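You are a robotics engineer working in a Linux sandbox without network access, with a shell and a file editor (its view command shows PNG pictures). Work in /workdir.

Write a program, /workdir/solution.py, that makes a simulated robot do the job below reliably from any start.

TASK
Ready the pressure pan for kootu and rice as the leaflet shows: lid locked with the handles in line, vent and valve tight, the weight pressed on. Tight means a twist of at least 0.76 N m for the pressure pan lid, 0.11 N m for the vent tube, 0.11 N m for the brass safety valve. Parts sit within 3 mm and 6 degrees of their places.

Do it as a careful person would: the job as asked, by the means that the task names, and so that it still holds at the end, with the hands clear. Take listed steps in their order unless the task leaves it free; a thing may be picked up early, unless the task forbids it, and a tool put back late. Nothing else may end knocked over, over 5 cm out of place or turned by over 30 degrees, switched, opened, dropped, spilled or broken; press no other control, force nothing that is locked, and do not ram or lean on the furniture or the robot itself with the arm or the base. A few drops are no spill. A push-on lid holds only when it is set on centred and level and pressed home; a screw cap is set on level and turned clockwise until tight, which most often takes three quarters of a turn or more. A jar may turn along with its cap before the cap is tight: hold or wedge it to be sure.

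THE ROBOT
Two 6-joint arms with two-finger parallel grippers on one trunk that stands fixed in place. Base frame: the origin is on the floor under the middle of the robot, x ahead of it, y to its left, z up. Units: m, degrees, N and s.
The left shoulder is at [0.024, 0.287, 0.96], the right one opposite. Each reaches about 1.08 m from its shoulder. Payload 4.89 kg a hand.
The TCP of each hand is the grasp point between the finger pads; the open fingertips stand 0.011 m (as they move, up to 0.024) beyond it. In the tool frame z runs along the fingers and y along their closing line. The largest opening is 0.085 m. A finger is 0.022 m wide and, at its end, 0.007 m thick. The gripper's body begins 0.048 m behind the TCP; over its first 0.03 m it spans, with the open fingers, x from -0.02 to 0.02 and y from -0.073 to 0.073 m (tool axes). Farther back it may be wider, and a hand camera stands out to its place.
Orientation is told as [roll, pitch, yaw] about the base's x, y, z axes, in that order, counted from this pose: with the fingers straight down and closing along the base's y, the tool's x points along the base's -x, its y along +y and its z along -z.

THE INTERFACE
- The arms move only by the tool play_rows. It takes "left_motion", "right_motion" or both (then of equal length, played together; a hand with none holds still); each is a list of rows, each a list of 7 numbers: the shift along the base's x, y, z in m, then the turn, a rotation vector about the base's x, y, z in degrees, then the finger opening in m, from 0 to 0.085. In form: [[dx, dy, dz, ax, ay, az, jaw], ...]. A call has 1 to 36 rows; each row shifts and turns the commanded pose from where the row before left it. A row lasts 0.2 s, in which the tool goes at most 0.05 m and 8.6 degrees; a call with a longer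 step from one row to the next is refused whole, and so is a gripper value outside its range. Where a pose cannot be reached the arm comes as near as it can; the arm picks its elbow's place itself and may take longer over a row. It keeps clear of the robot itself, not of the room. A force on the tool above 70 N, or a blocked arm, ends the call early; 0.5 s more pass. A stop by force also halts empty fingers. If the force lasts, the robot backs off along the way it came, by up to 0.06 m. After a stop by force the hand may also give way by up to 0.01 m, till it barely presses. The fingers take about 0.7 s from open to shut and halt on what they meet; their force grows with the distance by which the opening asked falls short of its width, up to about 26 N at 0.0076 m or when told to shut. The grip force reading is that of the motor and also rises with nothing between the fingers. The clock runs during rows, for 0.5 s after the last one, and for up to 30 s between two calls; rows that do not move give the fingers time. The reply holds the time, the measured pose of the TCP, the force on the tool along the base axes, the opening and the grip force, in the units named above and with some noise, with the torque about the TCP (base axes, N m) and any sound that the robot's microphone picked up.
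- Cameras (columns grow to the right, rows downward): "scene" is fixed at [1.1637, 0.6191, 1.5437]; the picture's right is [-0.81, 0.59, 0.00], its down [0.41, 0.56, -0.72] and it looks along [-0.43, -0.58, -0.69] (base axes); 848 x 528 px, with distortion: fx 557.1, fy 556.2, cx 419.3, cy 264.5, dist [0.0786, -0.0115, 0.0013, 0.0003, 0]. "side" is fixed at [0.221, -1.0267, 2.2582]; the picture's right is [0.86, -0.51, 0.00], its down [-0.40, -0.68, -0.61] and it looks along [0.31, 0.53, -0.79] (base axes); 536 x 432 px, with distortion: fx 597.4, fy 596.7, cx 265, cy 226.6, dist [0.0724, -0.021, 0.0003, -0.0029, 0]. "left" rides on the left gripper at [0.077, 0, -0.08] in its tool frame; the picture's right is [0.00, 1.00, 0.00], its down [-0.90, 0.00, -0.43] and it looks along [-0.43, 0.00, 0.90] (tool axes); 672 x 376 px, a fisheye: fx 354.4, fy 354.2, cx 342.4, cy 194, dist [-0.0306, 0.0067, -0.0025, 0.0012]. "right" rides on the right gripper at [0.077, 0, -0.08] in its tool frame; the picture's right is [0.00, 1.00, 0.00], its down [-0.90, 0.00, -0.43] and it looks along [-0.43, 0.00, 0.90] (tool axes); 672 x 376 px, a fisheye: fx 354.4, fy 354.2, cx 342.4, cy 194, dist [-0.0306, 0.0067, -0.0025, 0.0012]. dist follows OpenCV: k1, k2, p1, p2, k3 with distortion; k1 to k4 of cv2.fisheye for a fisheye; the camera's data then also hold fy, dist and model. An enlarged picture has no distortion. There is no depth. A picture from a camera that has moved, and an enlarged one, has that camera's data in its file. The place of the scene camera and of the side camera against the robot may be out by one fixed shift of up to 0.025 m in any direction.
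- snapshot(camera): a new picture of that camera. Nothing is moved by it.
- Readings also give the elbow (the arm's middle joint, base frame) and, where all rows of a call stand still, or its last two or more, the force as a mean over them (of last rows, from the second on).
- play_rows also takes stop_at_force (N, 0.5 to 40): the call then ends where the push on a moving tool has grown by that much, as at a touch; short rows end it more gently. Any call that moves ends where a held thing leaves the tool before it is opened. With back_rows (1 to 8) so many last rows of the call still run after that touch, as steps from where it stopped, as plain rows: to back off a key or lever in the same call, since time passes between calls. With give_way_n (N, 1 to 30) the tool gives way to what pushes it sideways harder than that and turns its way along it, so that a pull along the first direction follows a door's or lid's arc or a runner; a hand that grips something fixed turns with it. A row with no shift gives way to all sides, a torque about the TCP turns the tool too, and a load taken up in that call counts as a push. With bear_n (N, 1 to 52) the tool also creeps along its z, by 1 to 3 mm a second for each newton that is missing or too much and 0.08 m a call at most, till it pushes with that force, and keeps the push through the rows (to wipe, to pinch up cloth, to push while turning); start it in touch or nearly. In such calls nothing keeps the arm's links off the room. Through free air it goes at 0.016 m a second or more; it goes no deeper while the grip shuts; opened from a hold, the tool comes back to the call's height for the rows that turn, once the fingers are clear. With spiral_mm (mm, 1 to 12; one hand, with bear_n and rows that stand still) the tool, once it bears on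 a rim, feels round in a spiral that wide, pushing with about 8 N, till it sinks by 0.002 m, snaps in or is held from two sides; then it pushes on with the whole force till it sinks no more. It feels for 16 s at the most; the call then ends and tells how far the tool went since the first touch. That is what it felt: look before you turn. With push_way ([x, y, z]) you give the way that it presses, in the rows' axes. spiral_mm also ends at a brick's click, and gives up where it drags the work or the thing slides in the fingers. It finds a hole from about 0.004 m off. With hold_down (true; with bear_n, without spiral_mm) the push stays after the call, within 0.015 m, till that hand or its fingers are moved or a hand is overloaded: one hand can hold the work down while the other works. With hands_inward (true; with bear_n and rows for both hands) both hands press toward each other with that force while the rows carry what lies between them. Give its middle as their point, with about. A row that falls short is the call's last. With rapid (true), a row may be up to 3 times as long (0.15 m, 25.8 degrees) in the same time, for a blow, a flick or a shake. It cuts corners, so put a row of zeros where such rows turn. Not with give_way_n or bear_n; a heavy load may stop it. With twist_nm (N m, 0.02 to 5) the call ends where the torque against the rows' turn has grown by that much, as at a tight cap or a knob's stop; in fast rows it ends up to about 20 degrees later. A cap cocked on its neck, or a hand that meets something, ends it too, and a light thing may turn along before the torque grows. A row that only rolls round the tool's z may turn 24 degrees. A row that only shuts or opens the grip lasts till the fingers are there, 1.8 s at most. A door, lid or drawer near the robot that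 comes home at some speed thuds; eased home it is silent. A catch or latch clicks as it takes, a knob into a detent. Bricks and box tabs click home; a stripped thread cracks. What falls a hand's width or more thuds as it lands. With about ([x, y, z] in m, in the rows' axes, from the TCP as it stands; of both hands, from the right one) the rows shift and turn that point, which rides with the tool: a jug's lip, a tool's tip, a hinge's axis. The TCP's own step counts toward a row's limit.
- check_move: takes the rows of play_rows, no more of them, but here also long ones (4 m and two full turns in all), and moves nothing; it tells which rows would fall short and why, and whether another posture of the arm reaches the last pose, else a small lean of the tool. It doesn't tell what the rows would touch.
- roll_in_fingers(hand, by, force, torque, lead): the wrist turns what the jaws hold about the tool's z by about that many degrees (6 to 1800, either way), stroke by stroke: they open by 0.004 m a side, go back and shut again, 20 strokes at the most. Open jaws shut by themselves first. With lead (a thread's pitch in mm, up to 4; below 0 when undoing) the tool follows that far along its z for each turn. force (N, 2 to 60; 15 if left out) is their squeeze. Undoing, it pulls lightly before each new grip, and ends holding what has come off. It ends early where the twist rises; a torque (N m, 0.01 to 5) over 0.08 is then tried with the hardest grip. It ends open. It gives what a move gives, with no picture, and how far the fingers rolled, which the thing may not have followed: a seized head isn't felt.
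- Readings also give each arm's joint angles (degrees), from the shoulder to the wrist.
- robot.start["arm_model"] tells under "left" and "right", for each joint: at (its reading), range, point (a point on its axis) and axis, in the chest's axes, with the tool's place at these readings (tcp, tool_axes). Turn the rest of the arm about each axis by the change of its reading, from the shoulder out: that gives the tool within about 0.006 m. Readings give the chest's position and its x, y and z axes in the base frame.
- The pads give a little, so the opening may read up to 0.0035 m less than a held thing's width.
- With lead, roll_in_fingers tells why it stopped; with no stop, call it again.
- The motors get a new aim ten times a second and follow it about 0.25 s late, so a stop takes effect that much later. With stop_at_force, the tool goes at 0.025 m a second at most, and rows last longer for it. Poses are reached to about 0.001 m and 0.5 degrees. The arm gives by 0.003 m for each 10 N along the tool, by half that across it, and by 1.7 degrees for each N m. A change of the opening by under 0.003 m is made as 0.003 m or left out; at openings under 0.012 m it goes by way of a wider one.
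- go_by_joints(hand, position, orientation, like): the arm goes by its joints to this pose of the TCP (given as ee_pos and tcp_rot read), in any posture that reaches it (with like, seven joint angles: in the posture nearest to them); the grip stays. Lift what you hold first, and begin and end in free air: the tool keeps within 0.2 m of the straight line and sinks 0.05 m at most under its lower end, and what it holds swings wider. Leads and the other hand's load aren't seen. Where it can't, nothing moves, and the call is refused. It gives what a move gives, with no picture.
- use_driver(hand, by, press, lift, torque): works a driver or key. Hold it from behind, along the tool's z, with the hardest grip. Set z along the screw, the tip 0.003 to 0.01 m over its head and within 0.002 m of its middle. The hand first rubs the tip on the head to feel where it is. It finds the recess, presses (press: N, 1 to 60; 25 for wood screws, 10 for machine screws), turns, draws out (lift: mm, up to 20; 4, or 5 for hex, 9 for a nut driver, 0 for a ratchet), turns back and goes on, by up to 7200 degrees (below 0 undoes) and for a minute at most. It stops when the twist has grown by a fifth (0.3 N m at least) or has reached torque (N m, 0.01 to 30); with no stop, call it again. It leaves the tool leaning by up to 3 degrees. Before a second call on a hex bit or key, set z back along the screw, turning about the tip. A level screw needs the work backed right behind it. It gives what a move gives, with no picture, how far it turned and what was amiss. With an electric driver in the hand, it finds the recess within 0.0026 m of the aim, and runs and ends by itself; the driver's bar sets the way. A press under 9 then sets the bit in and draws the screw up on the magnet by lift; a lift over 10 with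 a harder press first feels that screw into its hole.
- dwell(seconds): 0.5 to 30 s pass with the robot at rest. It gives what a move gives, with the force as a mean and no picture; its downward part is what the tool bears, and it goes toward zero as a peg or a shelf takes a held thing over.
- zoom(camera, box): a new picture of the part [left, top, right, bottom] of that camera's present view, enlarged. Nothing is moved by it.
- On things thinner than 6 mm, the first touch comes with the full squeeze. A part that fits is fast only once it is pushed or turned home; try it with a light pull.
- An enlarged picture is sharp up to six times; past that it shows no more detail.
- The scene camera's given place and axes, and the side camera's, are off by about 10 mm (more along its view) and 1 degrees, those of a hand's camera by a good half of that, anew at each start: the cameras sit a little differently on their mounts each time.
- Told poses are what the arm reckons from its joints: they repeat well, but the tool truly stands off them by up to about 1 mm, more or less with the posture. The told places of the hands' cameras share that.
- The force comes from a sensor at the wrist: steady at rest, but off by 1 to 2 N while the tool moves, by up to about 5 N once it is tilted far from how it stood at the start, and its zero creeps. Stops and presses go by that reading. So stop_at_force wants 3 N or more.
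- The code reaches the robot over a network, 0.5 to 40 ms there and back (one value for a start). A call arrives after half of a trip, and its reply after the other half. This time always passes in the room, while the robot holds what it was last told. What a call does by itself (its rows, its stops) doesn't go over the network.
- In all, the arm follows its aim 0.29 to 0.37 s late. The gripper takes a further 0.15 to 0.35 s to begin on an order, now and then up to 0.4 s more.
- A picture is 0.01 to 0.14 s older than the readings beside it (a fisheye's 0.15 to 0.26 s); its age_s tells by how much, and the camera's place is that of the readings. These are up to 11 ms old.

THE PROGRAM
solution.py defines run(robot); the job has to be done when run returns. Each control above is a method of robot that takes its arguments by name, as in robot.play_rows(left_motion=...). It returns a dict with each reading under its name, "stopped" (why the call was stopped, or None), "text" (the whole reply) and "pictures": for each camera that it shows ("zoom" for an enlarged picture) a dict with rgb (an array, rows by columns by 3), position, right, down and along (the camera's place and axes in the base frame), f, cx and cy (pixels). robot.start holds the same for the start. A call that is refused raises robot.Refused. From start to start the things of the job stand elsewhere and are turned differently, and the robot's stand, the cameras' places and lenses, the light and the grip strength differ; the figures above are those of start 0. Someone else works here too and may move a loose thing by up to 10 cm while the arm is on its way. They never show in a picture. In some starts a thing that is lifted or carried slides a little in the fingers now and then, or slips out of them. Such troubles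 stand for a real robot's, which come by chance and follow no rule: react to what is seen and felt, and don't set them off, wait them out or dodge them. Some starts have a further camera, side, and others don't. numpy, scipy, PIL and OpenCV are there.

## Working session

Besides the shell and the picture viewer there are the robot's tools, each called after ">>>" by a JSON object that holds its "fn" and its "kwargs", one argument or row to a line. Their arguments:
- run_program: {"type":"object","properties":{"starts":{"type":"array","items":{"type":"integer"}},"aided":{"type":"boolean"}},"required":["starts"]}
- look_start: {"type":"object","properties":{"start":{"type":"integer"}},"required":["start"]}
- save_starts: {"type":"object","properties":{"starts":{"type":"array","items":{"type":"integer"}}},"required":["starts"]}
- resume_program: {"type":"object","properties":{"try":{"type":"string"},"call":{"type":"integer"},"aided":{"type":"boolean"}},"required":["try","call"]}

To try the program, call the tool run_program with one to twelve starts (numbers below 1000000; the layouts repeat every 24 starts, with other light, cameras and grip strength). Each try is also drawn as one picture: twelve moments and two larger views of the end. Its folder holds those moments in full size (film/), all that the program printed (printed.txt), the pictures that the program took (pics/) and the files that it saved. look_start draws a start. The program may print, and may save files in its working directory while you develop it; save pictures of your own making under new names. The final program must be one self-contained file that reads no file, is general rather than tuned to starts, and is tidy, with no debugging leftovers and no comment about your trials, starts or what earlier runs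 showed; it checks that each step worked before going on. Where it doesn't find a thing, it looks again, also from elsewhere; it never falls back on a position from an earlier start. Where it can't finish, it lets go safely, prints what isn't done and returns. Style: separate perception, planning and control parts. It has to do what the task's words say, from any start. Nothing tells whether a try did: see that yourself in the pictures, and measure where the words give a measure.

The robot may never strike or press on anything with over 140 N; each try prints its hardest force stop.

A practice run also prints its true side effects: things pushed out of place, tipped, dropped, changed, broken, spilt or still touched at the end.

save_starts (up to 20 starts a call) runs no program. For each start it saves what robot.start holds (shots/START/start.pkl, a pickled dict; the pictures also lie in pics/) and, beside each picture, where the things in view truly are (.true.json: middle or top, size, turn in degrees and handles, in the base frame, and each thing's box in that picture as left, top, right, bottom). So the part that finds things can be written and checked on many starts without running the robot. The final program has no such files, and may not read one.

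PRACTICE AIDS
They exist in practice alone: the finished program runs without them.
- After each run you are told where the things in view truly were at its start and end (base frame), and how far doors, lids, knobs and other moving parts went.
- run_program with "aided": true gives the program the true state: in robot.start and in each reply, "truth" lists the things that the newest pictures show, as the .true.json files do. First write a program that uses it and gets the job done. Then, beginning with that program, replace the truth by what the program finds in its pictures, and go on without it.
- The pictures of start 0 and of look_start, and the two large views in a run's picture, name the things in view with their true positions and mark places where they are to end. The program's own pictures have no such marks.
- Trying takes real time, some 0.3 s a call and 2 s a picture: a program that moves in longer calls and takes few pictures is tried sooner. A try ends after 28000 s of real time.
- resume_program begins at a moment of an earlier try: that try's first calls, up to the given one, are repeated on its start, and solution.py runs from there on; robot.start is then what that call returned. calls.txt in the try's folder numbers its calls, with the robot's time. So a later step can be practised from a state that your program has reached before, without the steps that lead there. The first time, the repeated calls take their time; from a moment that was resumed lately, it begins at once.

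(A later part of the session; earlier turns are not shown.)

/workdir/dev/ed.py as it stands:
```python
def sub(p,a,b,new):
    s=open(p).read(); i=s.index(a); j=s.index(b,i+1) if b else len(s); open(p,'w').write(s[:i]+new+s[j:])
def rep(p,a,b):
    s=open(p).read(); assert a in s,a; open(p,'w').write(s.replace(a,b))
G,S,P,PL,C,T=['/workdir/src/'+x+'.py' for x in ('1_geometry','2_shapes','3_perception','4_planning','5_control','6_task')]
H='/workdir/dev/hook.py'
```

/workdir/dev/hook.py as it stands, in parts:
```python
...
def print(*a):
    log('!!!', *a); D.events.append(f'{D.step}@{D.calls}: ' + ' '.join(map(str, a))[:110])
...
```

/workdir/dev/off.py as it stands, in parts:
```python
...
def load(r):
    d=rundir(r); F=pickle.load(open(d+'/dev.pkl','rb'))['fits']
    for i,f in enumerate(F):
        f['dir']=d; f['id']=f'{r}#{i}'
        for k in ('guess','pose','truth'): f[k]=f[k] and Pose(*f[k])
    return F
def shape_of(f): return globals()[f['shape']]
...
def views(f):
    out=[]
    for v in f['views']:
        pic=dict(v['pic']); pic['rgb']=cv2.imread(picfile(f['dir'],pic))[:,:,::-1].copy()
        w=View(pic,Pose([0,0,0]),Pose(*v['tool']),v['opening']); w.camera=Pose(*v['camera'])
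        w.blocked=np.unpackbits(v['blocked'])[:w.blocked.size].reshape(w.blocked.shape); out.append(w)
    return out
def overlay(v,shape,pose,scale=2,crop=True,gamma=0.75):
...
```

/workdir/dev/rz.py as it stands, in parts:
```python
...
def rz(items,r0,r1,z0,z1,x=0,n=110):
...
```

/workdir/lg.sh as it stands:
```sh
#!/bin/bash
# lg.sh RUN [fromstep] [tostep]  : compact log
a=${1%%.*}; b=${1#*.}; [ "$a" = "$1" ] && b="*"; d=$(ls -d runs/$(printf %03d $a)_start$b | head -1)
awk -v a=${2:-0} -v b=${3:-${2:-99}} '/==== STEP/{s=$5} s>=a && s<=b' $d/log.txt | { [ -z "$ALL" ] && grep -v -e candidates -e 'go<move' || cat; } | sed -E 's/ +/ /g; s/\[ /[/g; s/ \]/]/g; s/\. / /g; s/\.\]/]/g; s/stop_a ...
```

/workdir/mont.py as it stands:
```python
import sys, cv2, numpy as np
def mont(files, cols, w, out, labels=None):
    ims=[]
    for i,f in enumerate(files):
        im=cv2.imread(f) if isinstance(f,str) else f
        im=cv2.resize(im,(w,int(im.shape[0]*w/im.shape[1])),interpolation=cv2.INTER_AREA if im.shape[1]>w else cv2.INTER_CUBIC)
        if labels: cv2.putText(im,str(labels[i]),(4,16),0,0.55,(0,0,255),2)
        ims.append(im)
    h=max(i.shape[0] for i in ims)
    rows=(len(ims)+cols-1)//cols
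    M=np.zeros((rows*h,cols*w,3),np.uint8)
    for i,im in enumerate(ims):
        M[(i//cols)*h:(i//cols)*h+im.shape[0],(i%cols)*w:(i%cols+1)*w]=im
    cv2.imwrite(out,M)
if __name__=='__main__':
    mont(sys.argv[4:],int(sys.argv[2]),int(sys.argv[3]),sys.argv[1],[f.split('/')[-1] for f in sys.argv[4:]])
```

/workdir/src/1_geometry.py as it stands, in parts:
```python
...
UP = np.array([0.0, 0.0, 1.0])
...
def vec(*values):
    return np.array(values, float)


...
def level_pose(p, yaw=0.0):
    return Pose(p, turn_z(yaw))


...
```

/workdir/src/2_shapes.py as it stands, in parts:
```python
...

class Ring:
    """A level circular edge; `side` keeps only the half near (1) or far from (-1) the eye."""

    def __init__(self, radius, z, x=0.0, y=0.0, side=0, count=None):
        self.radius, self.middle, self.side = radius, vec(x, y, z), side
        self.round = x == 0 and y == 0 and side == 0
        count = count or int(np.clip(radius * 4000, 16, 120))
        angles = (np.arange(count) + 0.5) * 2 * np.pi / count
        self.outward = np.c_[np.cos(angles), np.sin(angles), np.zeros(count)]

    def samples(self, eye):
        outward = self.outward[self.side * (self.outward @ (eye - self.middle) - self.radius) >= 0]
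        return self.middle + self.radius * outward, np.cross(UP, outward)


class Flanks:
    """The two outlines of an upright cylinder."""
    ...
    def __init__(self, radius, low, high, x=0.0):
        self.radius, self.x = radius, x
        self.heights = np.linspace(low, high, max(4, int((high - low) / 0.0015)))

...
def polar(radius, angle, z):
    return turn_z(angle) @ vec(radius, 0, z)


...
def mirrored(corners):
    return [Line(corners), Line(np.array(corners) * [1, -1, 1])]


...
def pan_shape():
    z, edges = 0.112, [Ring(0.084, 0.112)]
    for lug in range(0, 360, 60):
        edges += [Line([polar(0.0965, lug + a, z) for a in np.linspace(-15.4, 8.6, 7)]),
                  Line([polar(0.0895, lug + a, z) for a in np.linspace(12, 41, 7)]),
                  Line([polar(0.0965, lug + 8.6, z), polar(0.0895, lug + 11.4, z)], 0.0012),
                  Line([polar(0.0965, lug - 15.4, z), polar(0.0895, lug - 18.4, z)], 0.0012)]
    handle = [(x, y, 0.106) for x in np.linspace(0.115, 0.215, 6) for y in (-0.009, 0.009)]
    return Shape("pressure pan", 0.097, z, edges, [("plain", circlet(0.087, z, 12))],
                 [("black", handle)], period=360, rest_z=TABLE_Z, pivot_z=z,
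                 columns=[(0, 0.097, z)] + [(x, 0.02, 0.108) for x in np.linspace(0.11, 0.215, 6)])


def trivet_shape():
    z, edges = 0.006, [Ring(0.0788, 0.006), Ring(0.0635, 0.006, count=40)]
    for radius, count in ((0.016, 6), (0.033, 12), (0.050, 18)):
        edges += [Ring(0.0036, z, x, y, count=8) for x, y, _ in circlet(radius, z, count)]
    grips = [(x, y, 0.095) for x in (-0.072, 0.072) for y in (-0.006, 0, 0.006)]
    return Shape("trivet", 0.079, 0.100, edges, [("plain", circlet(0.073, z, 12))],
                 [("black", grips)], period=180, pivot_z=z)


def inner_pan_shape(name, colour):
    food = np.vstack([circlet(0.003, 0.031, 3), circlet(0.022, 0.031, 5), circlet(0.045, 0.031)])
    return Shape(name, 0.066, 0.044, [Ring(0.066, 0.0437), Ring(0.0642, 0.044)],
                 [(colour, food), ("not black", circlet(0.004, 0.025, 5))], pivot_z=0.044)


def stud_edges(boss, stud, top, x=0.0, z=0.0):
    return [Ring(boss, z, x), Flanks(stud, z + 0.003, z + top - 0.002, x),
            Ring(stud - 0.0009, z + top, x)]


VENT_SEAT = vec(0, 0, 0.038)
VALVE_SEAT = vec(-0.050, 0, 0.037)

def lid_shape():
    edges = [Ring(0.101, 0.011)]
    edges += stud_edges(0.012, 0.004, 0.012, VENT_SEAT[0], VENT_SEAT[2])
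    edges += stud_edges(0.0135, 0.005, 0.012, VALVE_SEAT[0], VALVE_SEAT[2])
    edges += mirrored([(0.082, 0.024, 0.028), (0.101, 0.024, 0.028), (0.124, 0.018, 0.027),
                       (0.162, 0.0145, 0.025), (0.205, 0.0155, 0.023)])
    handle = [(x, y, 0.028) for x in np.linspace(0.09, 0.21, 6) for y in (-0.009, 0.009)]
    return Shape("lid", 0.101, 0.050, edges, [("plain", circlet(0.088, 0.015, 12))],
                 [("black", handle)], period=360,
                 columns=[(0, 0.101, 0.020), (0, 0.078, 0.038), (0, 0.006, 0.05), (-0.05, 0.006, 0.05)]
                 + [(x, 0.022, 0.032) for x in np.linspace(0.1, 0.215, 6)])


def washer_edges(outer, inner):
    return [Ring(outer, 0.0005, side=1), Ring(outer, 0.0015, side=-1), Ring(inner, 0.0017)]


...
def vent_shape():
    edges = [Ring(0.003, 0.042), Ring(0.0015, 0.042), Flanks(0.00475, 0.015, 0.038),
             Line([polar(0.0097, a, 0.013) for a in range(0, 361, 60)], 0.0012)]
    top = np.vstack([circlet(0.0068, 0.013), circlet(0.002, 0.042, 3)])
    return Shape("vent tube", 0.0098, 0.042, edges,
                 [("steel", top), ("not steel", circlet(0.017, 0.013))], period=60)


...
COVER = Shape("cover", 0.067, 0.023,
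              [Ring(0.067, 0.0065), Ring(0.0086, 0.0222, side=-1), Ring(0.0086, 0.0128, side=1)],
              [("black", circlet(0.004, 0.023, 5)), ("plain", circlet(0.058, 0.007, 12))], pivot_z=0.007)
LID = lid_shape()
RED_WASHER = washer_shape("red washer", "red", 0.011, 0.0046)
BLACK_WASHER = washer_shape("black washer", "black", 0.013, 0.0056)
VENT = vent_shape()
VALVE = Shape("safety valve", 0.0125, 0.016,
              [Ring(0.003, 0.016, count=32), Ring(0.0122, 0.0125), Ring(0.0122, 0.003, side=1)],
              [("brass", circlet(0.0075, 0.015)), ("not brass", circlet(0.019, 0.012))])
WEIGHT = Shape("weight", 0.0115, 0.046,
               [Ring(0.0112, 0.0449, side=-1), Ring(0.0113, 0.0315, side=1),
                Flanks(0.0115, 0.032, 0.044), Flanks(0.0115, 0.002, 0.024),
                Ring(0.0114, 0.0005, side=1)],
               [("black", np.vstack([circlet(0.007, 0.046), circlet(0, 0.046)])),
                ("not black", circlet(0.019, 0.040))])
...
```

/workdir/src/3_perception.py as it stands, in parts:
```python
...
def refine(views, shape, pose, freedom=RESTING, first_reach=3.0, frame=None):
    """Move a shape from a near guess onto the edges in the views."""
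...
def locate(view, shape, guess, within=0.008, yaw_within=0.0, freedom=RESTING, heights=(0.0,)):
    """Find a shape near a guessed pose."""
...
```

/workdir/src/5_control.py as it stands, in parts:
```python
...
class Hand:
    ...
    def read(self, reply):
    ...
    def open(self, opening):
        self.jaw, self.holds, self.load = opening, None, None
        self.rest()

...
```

View /workdir/tmp/a.png

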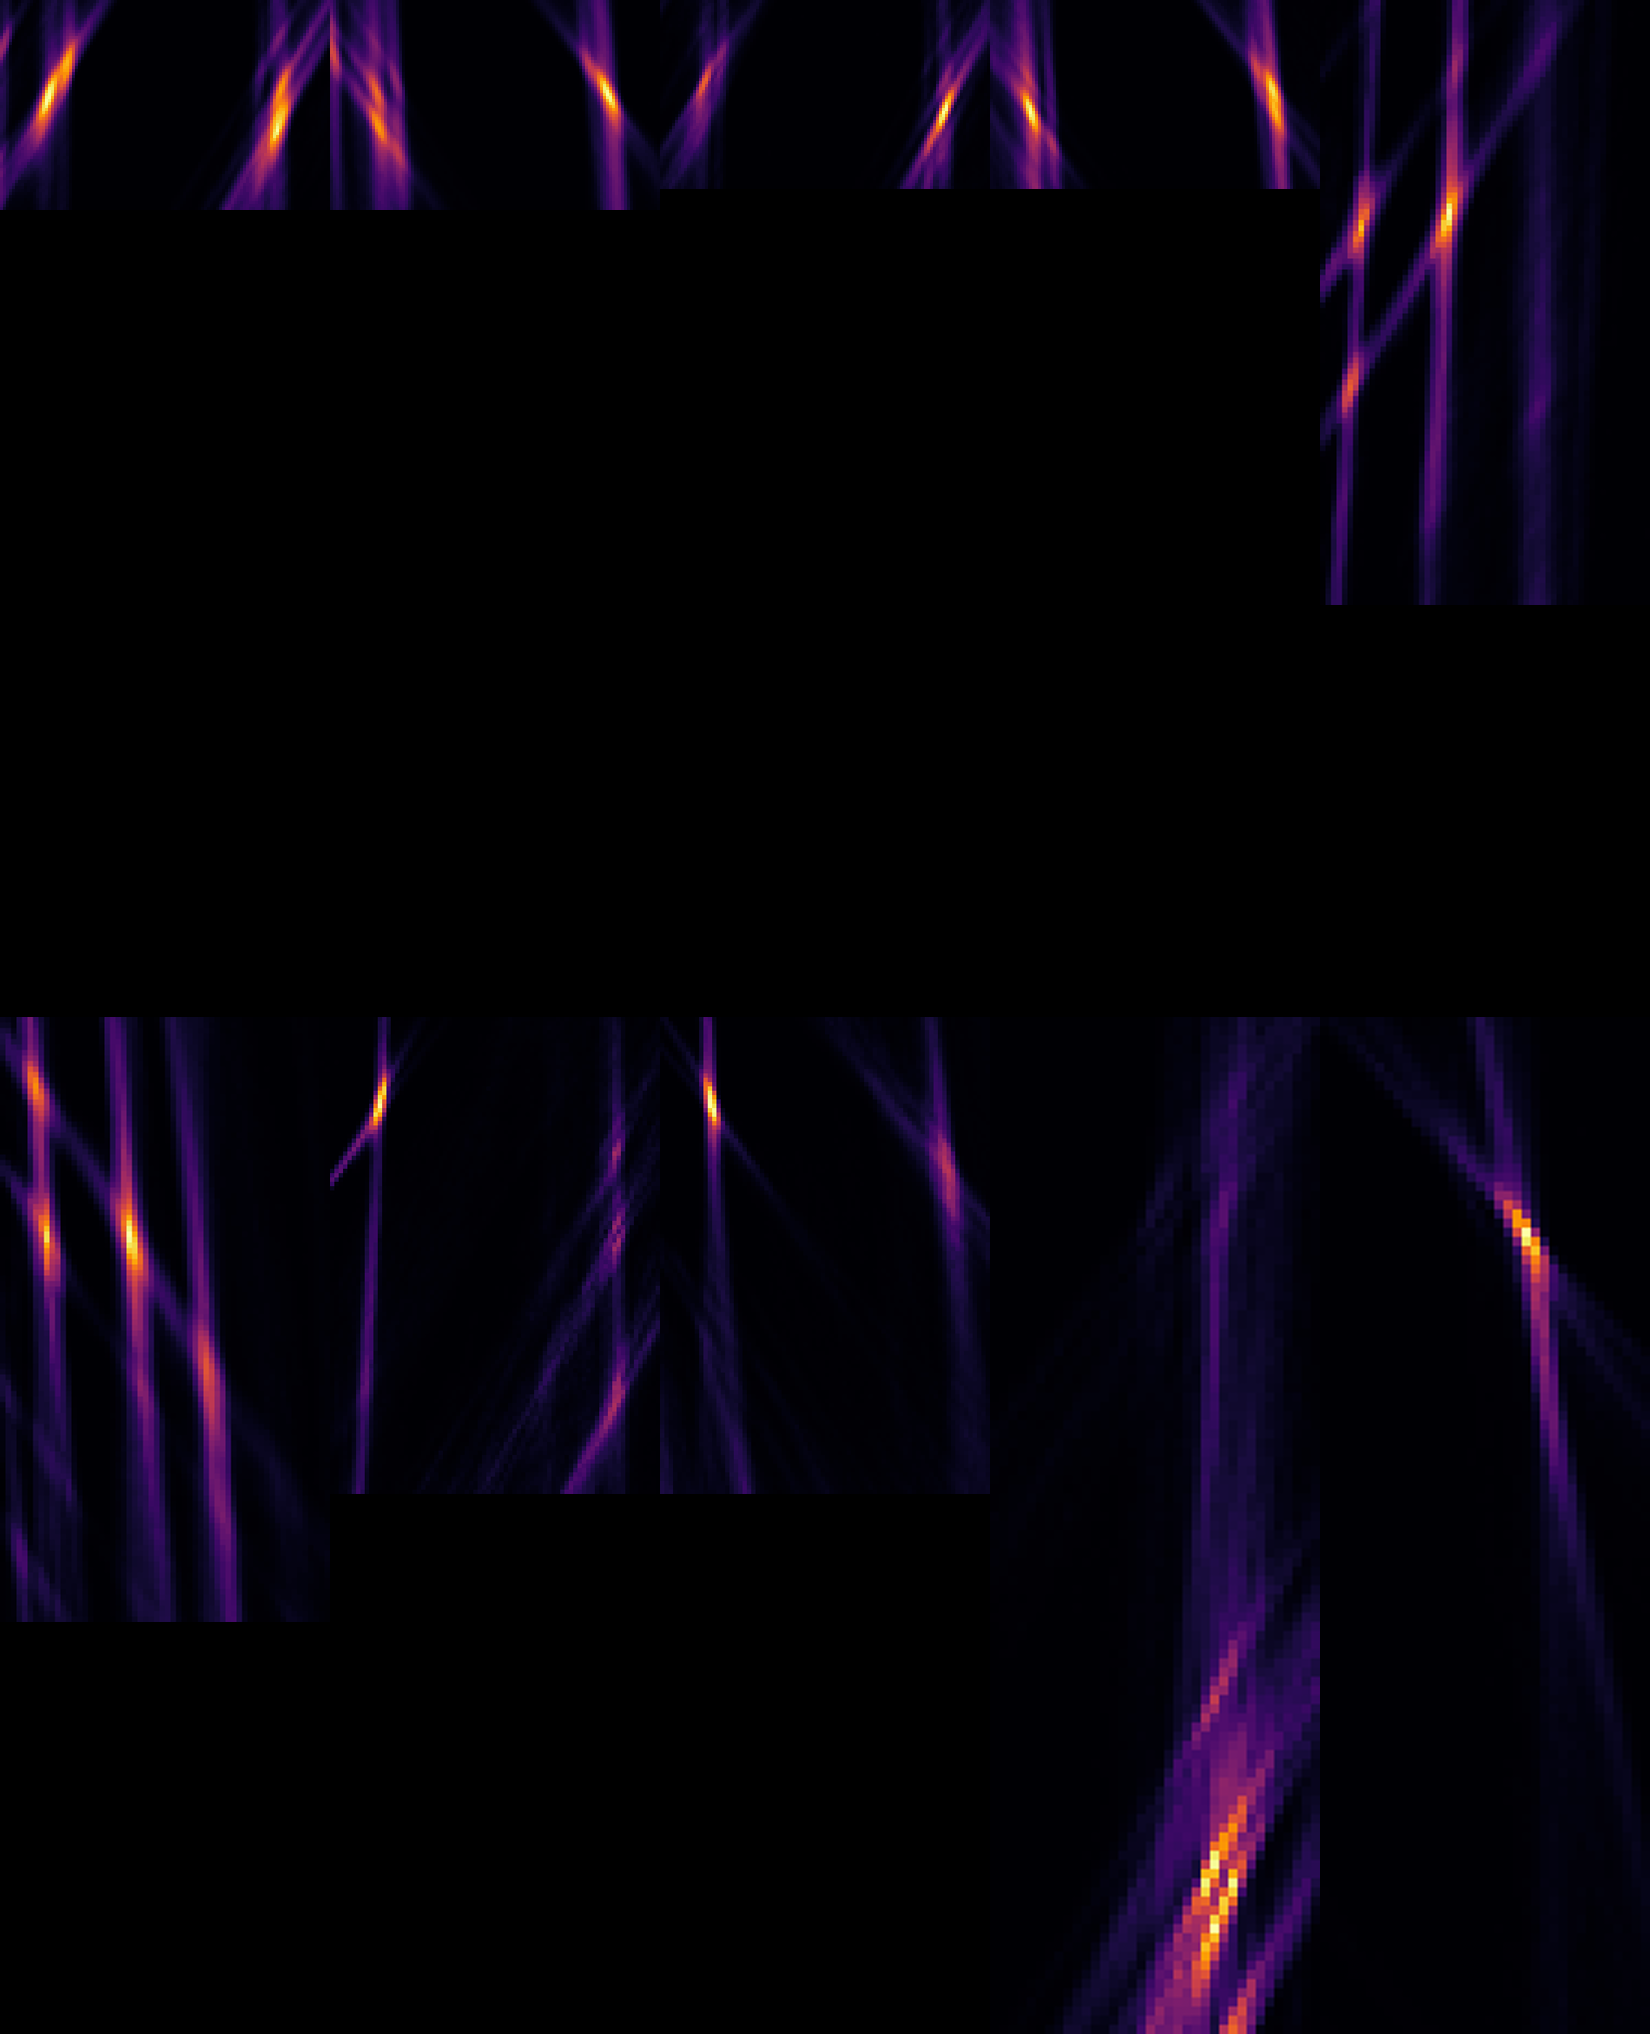

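```bash
cd /workdir && cat > /tmp/a.py <<'E'
import sys; sys.path.insert(0,'dev')
from off import *
F=load('15.4'); ims=[];L=[]
for i in (71,80,73,77,86,103):
    f=F[i]
    for v in views(f): ims.append(overlay(v,shape_of(f),f['pose'])); L.append(f['id']+f['shape'])
mont(ims,4,420,'tmp/b.png',L)
E
python3 /tmp/a.py
```

```text
(no output)
```

View /workdir/tmp/b.png

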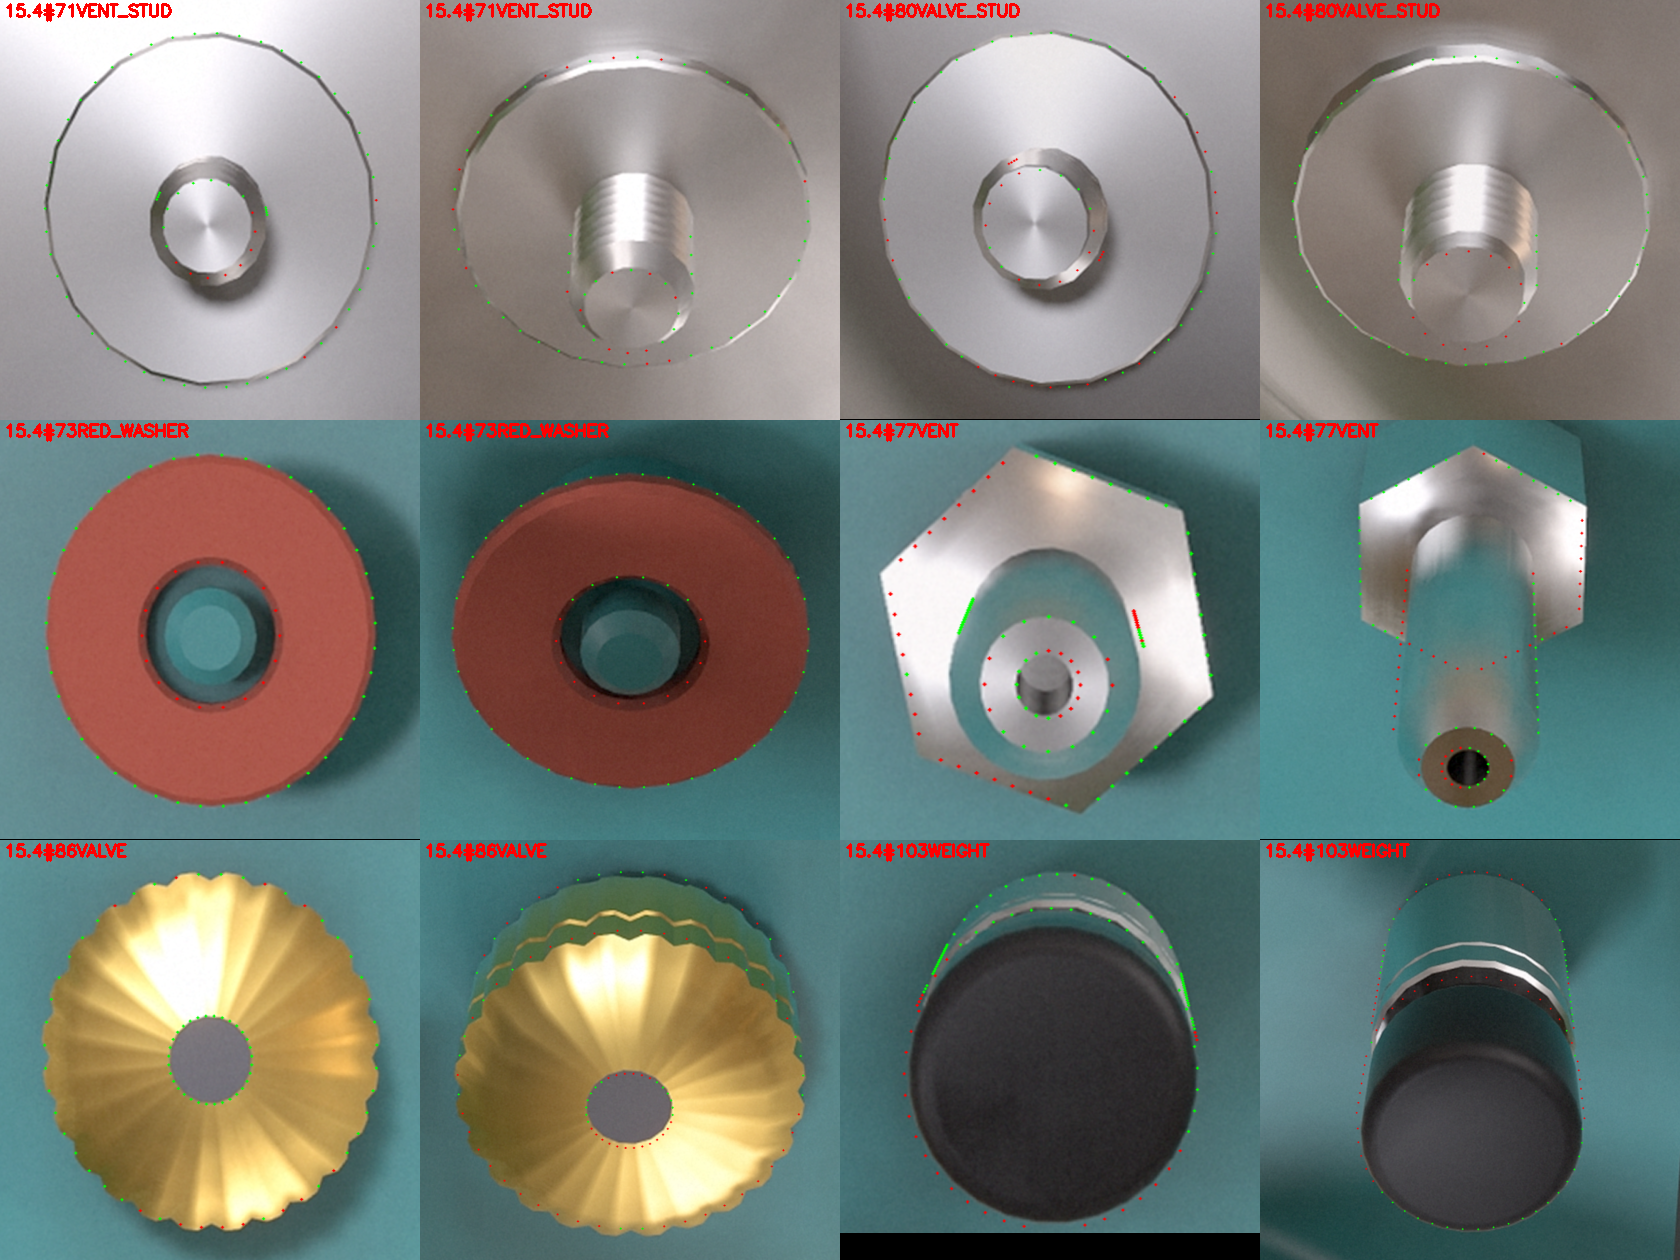

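```bash
cd /workdir && cat > /tmp/a.py <<'E'
import sys; sys.path.insert(0,'dev')
from rz import *
F=load('15.4')+load('15.23')
def items(name,zs,who=None):
    out=[]; seen=set()
    for f in F:
        if f['shape'] in name and f['kind'] in('locate','refine') and f['e']>.45 and f['who']!='get_ready' and int(f['id'].split('#')[1])>16:
            s=shape_of(f); vs=views(f); z=min(zs,key=lambda z:abs(z-f['pose'].p[2]))
            if f['pose'].tilt>1.2: continue
            for v in vs:
                if (f['dir'],v.picture['file']) in seen: continue
                seen.add((f['dir'],v.picture['file']))
                p=level_pose((f['pose']@s.pivot)*[1,1,0]+UP*z,f['pose'].yaw); out.append((v,p))
    print(name,len(out)); return out
it=items(['TRIVET'],[.744,.745]); rz(it,.060,.082,0,.012)
it=items(['RICE','CABBAGE'],[.744,.752]); rz(it,.060,.069,.038,.048)
it=items(['COVER'],[.744]); rz(it,.060,.070,0,.012); rz(it,.005,.012,.008,.026)
it=items(['PAN'],[.740]); rz(it,.080,.10,.104,.118)
it=items(['LID'],[.744,.845]); rz(it,.085,.105,0,.024)
it=items(['VENT_STUD'],[.883]); rz(it,.002,.014,-.003,.014)
it=items(['VALVE_STUD'],[.882]); rz(it,.002,.015,-.004,.014)
E
python3 /tmp/a.py; python3 dev/off.py 3 620 15.4:65,69,30
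```

```text
['TRIVET'] 6
 near (78.80,4.60 0.69) (66.40,11.20 0.60) (66.20,9.80 0.59) (67.60,12.00 0.57) (67.20,4.80 0.56) (67.00,3.20 0.56)
 far  (78.80,6.80 0.77) (64.80,10.40 0.73) (63.40,6.40 0.73) (66.20,7.80 0.67)
['RICE', 'CABBAGE'] 10
 near (66.27,40.55 0.72) (66.36,41.27 0.72) (66.45,44.00 0.69) (66.55,45.55 0.69) (66.36,44.73 0.69) (66.36,46.91 0.68)
 far  (66.36,43.55 0.76) (64.36,44.36 0.63)
['COVER'] 2
 near (66.98,5.67 0.84) (66.87,4.36 0.84) (66.76,2.29 0.84) (67.09,8.73 0.84) (65.67,9.27 0.73) (65.89,11.56 0.72)
 far  (67.20,6.00 0.70) (66.11,7.85 0.67)
 near (9.25,21.25 0.43) (9.09,22.56 0.43) (9.25,24.85 0.42) (7.62,8.16 0.39) (8.76,18.47 0.39) (8.27,24.53 0.38)
 far  (8.76,20.60 0.72)
['PAN'] 20
 near (83.82,111.82 0.67) (89.45,112.00 0.34) (96.36,109.82 0.33) (96.55,111.27 0.33) (96.55,113.45 0.33)
 far  (83.82,111.82 0.62) (83.82,114.18 0.60) (89.45,113.27 0.38) (96.36,113.45 0.35) (89.64,104.18 0.32)
['LID'] 4
 near 
 far  (98.75,13.53 0.61) (85.00,14.40 0.50) (85.22,5.67 0.35) (85.00,1.75 0.29)
['VENT_STUD'] 2
 near (11.74,-0.06 0.68) (11.74,-1.61 0.65) (11.89,1.33 0.64) (2.62,-1.61 0.62) (4.16,1.48 0.60) (3.24,12.30 0.48)
 far  (11.74,0.55 0.62) (3.08,6.89 0.52) (11.89,-2.69 0.50) (11.89,-1.76 0.49) (4.16,5.04 0.49) (2.77,11.99 0.45)
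['VALVE_STUD'] 2
 near (13.45,-1.38 0.71) (5.11,-0.07 0.62) (13.29,-3.84 0.60) (4.13,10.40 0.55) (3.96,7.78 0.54) (5.11,1.40 0.45)
 far  (13.45,-1.22 0.71) (4.13,9.91 0.44) (4.78,8.60 0.40) (5.11,1.73 0.37) (5.27,6.80 0.37) (4.95,3.85 0.35)
```

View /workdir/tmp/a.png

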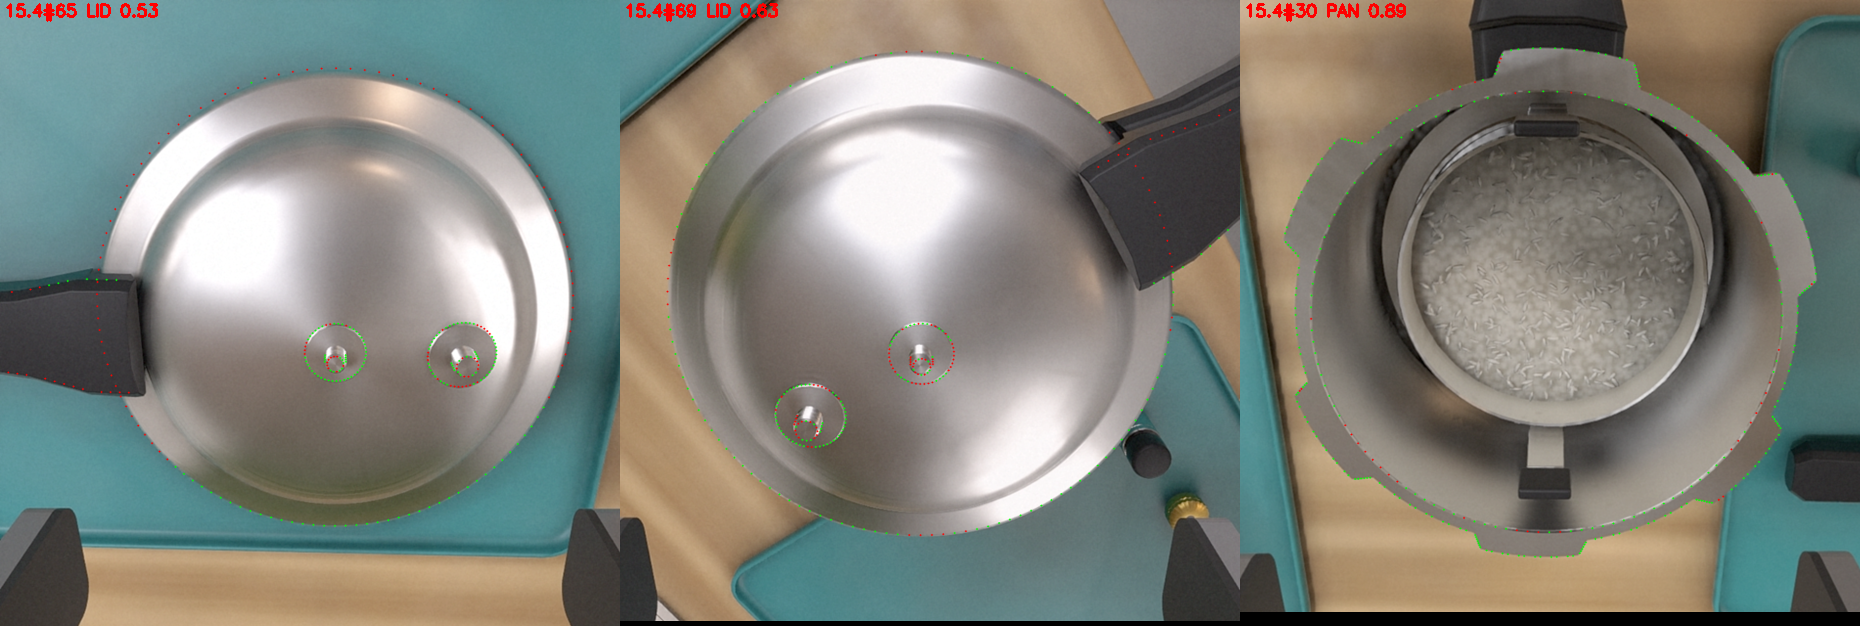

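```bash
cd /workdir && cat > /tmp/e.py <<'E'
exec(open('dev/ed.py').read())
sub(S,'class Ring:','    def samples','''class Ring:
    """A level circular edge.

    side: keep only the half near (1) or far from (-1) the eye; gap: the angle left out at a handle.
    """

    def __init__(self, radius, z, x=0.0, y=0.0, side=0, count=None, gap=0.0):
        self.radius, self.middle, self.side = radius, vec(x, y, z), side
        self.round = x == 0 and y == 0 and side == 0
        count = count or int(np.clip(radius * 4000, 16, 120))
        angles = np.radians(gap / 2 + (np.arange(count) + 0.5) * (360 - gap) / count)
        self.outward = np.c_[np.cos(angles), np.sin(angles), np.zeros(count)]

''')
rep(S,'[Ring(0.084, 0.112)]','[Ring(0.0838, 0.112)]')
rep(S,'z, edges = 0.006, [Ring(0.0788, 0.006), Ring(0.0635, 0.006, count=40)]','z, edges = 0.007, [Ring(0.0788, 0.0068), Ring(0.0635, 0.0068, count=40)]')
rep(S,'[Ring(0.066, 0.0437), Ring(0.0642, 0.044)]','[Ring(0.0662, 0.0436), Ring(0.0643, 0.0442)]')
rep(S,'VALVE_SEAT = vec(-0.050, 0, 0.037)','VALVE_SEAT = vec(-0.050, 0, 0.036)')
rep(S,'VENT_SEAT = vec(0, 0, 0.038)','VENT_SEAT = vec(0, 0, 0.0378)')
rep(S,'edges = [Ring(0.101, 0.011)]','edges = [Ring(0.1001, 0.012, gap=32)]')
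rep(S,'stud_edges(0.012, 0.004, 0.012','stud_edges(0.0118, 0.004, 0.0118')
rep(S,'stud_edges(0.0135, 0.005, 0.012','stud_edges(0.0134, 0.005, 0.0116')
rep(S,'''mirrored([(0.082, 0.024, 0.028), (0.101, 0.024, 0.028), (0.124, 0.018, 0.027),
                       (0.162, 0.0145, 0.025), (0.205, 0.0155, 0.023)])''','''mirrored([(0.082, 0.024, 0.028), (0.101, 0.024, 0.028), (0.124, 0.018, 0.027),
                       (0.162, 0.0145, 0.025)])''')
rep(S,'return [Ring(outer, 0.0005, side=1), Ring(outer, 0.0015, side=-1), Ring(inner, 0.0017)]',
 'return [Ring(outer, 0.0005, side=1), Ring(outer, 0.0015, side=-1),\n            Ring(inner, 0.0015, side=1, count=24), Ring(inner, 0.0005, side=-1, count=24)]')
rep(S,'"red", 0.011, 0.0046','"red", 0.01096, 0.0043'); rep(S,'"black", 0.013, 0.0056','"black", 0.01296, 0.0053')
rep(S,'[Ring(0.003, 0.042), Ring(0.0015, 0.042), Flanks(0.00475, 0.015, 0.038),','[Ring(0.003, 0.042, count=24), Ring(0.0013, 0.042), Flanks(0.0046, 0.015, 0.038),')
rep(S,'polar(0.0097, a, 0.013)','polar(0.0099, a, 0.013)')
rep(S,'[Ring(0.067, 0.0065), Ring(0.0086, 0.0222, side=-1), Ring(0.0086, 0.0128, side=1)]','[Ring(0.0671, 0.006), Ring(0.0088, 0.021, side=-1), Ring(0.0088, 0.0135, side=1)]')
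rep(S,'[Ring(0.003, 0.016, count=32), Ring(0.0122, 0.0125), Ring(0.0122, 0.003, side=1)]','[Ring(0.00292, 0.0158, count=40), Ring(0.0123, 0.0132), Ring(0.0122, 0.0035, side=1)]')
sub(S,'               [Ring(0.0112, 0.0449','               [("black", np.vstack','''               [Ring(0.0108, 0.0444), Ring(0.0111, 0.0269, side=1), Ring(0.0112, 0.0251, side=1),
                Flanks(0.011, 0.032, 0.044), Flanks(0.0113, 0.002, 0.024)],
''')
rep(S,'max(4, int((high - low) / 0.0015))','max(4, int((high - low) / 0.0025))')
E
python3 /tmp/e.py; cat > dev/refit.py <<'E'
"""refit.py RUN... : redo logged fits with the present code"""
import sys; sys.path.insert(0,'/workdir/dev')
from off import *
import os
only=os.environ.get('S','').split(',') if os.environ.get('S') else None
for r in sys.argv[1:]:
    for f in load(r):
        if f['kind'] not in('locate','refine') or f['who']=='get_ready' or (only and f['shape'] not in only): continue
        s=shape_of(f); vs=views(f)
        g=(locate(vs[0],s,f['guess'],*f['args']) if f['kind']=='locate' else refine(vs,s,f['guess'],*f['args']))
        print(f['id'],f['who'],f['shape'],'e %.2f>%.2f c%.2f t%.1f'%(f['e'],g.edges,g.colours,g.pose.tilt),np.round((g.pose.p-(f['truth'].p if f['truth'] else 0))*1e3,1))
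E
S=LID,RED_WASHER,BLACK_WASHER,VENT,VALVE,WEIGHT,VENT_STUD,VALVE_STUD python3 dev/refit.py 15.4
```

```text
15.4#56 find RED_WASHER e 0.70>0.99 c0.95 t0.2 [-1.6 -0.8 -3.4]
15.4#65 find LID e 0.53>0.62 c0.91 t0.1 [-0.5 -0.5 -0.3]
15.4#66 pick LID e 0.58>0.54 c0.95 t0.1 [-0.4 -0.5 -0.5]
15.4#68 see_lid LID e 0.66>0.65 c0.91 t0.5 [-1.2  0.2  0.4]
15.4#69 see_lid LID e 0.63>0.70 c0.91 t0.7 [-1.  -0.8  0.5]
15.4#70 measure VENT_STUD e 0.70>0.88 c1.00 t0.8 [736.  -83.6 882.9]
15.4#71 measure VENT_STUD e 0.80>0.79 c1.00 t0.7 [735.7 -83.5 883.3]
15.4#72 find RED_WASHER e 0.71>0.99 c0.95 t0.0 [ 0.4 -0.1 -0.2]
15.4#73 pick RED_WASHER e 0.75>0.97 c0.95 t0.1 [ 0.4 -0.1 -0.3]
15.4#75 put_washer RED_WASHER e 0.76>0.85 c0.95 t1.0 [0.4 0.2 0.3]
15.4#76 find VENT e 0.85>0.99 c0.83 t0.0 [ 0.1 -0.3 -0.2]
15.4#77 pick VENT e 0.57>0.63 c0.79 t0.0 [ 0.1 -0.2 -0.4]
15.4#79 measure VALVE_STUD e 0.66>0.73 c1.00 t0.8 [785.5 -86.1 882.1]
15.4#80 measure VALVE_STUD e 0.69>0.76 c1.00 t0.7 [785.4 -86.  881.1]
15.4#81 find BLACK_WASHER e 0.70>0.93 c0.95 t0.0 [ 0.  -0.3 -0.2]
15.4#82 pick BLACK_WASHER e 0.74>0.92 c0.95 t0.1 [ 0.1 -0.3 -0.9]
15.4#84 put_washer BLACK_WASHER e 0.82>0.85 c0.73 t1.5 [-0.3 -0.3  0. ]
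15.4#85 find VALVE e 0.78>0.78 c0.79 t0.0 [-0.4 -0.2  0.2]
15.4#86 pick VALVE e 0.58>0.79 c0.81 t0.0 [-0.4 -0.2  0.3]
15.4#88 measure VENT e 0.64>0.98 c0.03 t0.0 [ 0.1 -0.1 -0.2]
15.4#89 measure VENT e 0.68>0.88 c0.16 t0.1 [ 0.1 -0.1  0.2]
15.4#90 find WEIGHT e 0.18>0.63 c0.95 t0.0 [ 0.6 -0.5  0.1]
15.4#93 find WEIGHT e 0.19>0.63 c0.95 t0.0 [ 0.5 -0.3 -0. ]
15.4#98 find WEIGHT e 0.21>0.63 c0.95 t0.1 [ 0.7 -0.2  0.1]
15.4#101 find WEIGHT e 0.19>0.63 c0.95 t0.0 [ 0.5 -0.3  0.1]
15.4#102 find WEIGHT e 0.55>0.90 c0.93 t0.0 [ 0.4 -0.3  0.1]
15.4#103 pick WEIGHT e 0.57>0.67 c0.94 t0.1 [ 0.7 -0.6 -0.2]
```

```bash
cd /workdir && ./lg.sh 15.4 14 14 | tail -16 | cut -c1-200;  ./lg.sh 15.4 11 11 | tail -13 | cut -c1-330
```

```text
[275 721s] L settle<over_fitting [734.8 -84.7 983] [0 -0.1 54.7] w22.0 F [-0.2 0.1 -1.3] 
[276 723s] L settle<over_fitting [734.4 -85.4 982.6] [0 -0.1 54.7] w22.0 F [-0.1 -0.1 -0.4] => WEIGHT[734 -86 933] y24 t0
[277 725s] L settle<over_fitting [734.4 -85.4 982.5] [0 -0.1 54.7] w22.0 F [-0.4 -0.8 -0.6] => LID[735.4 -84.4 845] y177 t0
[278 726s] L settle<over_fitting [734.2 -84.6 982.8] [0 -0.1 54.7] w22.0 F [-0.8 0.1 -1.3] => WEIGHT[734 -85 933] y24 t0
[279 730s] L lower_to<put_weight {sf: 4} [734.8 -84.5 956.2] [0 -0.1 54.7] w22.0 F [0.9 0.4 0.9] {stopped: touch} => PAN[734.6 -84.2 740] y179 t0 WEIGHT[735 -85 907] y24 t0
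[280 732s] L open<leave [734.8 -84.5 956.2] [0 -0.1 54.7] w35.6 F [0.6 0.1 0.6] 
[281 733s] L go<put_weight [734.7 -84.4 977] [0 -0.1 54.7] w35.6 F [-0.1 -0.4 -0.5] 
[282 734s] L open<put_weight [734.7 -84.4 977.1] [0 -0.1 55.2] w0.0 F [-0 -0.3 -0.8] 
[283 736s] L lower_to<put_weight {sf: 4} [734.6 -84.4 976.6] [0 -0.1 55.2] w0.0 F [0.6 -0.8 0.1] {stopped: touch} 
[284 738s] L put_weight<attempt {bear_n: 10} [734.9 -84.5 975.4] [-0.3 -0.1 55.2] w0.0 F [0.3 -0.2 8.6] {heard: snap} => WEIGHT[735 -84 905] y24 t0
[285 739s] L put_weight<attempt {bear_n: 20} [734.9 -84.5 975.4] [-0.4 -0.1 55.2] w0.0 F [-0.6 0.5 18.3] 
[286 741s] L put_weight<attempt {bear_n: 30} [734.9 -84.5 975.3] [-0.6 -0.2 55.2] w0.0 F [-2.2 1.6 28.5] 
[287 743s] L put_weight<attempt {bear_n: 40} [734.8 -84.5 975.3] [-0.8 -0.2 55.2] w0.0 F [-3.5 2.5 38] 
[288 745s] L put_weight<attempt {bear_n: 50} [734.8 -84.5 975.2] [-1 -0.2 55.2] w0.0 F [-4.3 3.2 48] => WEIGHT[735 -85 905] y24 t0
[289 746s] L go<put_weight [734.6 -84.4 976.5] [-0.2 0 55.2] w0.0 F [-0.6 0.2 1] => WEIGHT[735 -84 905] y24 t0
[290 748s] L go<put_weight [734.9 -85 1005.3] [-0.9 -0.2 55.2] w0.0 F [-0.3 -0.1 -0.4] 
[185 395s] L go<pick [689.7 280.8 794.5] [0.1 -0.2 0.5] w18.8 F [-0.5 -0.3 -0.5] => VENT[690 281 769] y-90 t0
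[187 400s] #78 held_pose VENT 052_zoom [734.3 -82.3 913.8] y55.1 t0.8 e0.66 c0.03 dg [-0.8 -0.3 0.9] err [-0.7 -0.3 0.8] -29.9 1.0s
[188 403s] L go<over_fitting [736.7 -84.1 923.8] [0.3 -0.1 55.6] w18.8 F [0.4 -0.3 0.2] => VENT[737 -84 898] y-35 t0
[189 404s] L settle<over_fitting [737.2 -83.3 923.4] [0.3 -0.1 55.6] w18.8 F [0.2 -0.5 0.5] => TRIVET[735 -84 745] y179 t0 VENT[737 -83 897] y-35 t0
[190 406s] L settle<over_fitting [736.5 -83.6 923] [0.3 -0.1 55.6] w18.8 F [0.2 -0.8 -0.1] 
[191 408s] L lower_to<screw_on {sf: 4} [735.8 -83.9 915.1] [0.3 -0.1 55.6] w18.8 F [-0.6 -0.1 0.3] {stopped: touch} => VENT[736 -83 889] y-35 t0
[192 410s] L open<leave [736.8 -83.5 915.3] [0.3 -0.1 55.6] w28.4 F [-0.9 -0.1 0.2] 
[193 412s] L settle<screw_on [735.8 -83.9 915.1] [0.3 -0.1 55.6] w28.4 F [0.4 -0.6 0.6] 
[194 414s] L settle<screw_on [736.4 -83.3 915.3] [0.3 -0.1 55.6] w28.4 F [0.3 0.1 0.3] => RED_WASHER[736 -83 883] y-43 t0
[195 415s] L settle<screw_on [735.5 -83.8 915.1] [0.3 -0.1 55.6] w28.4 F [-0.3 -0.7 0.5] 
[196 417s] L settle<screw_on [736.2 -83.2 915] [0.3 -0.1 55.6] w28.4 F [-0.1 -0.1 0.7] 
[197 492s] L screw_on<<lambda> {by: 1800, force: 30, torque: 0.2, lead: 1.25} [735.3 -83.5 912.2] [0.2 0.1 -81.8] w28.1 F [0.7 -0.2 -0.3] {stopped: the twist at the wrist rose to the torque asked for, fingers rolled: 1074.0, strokes: 8} => RICE[735 -81 752] y-92 t0 CABBAGE[735 -83 792] y-92 t2 COVER[735 -84 831.5] y-92 t2 LID[73
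[198 493s] L go<screw_on [735.5 -83.6 964.2] [0.2 0.1 -81.8] w28.1 F [0 -0.7 0.2] 
```

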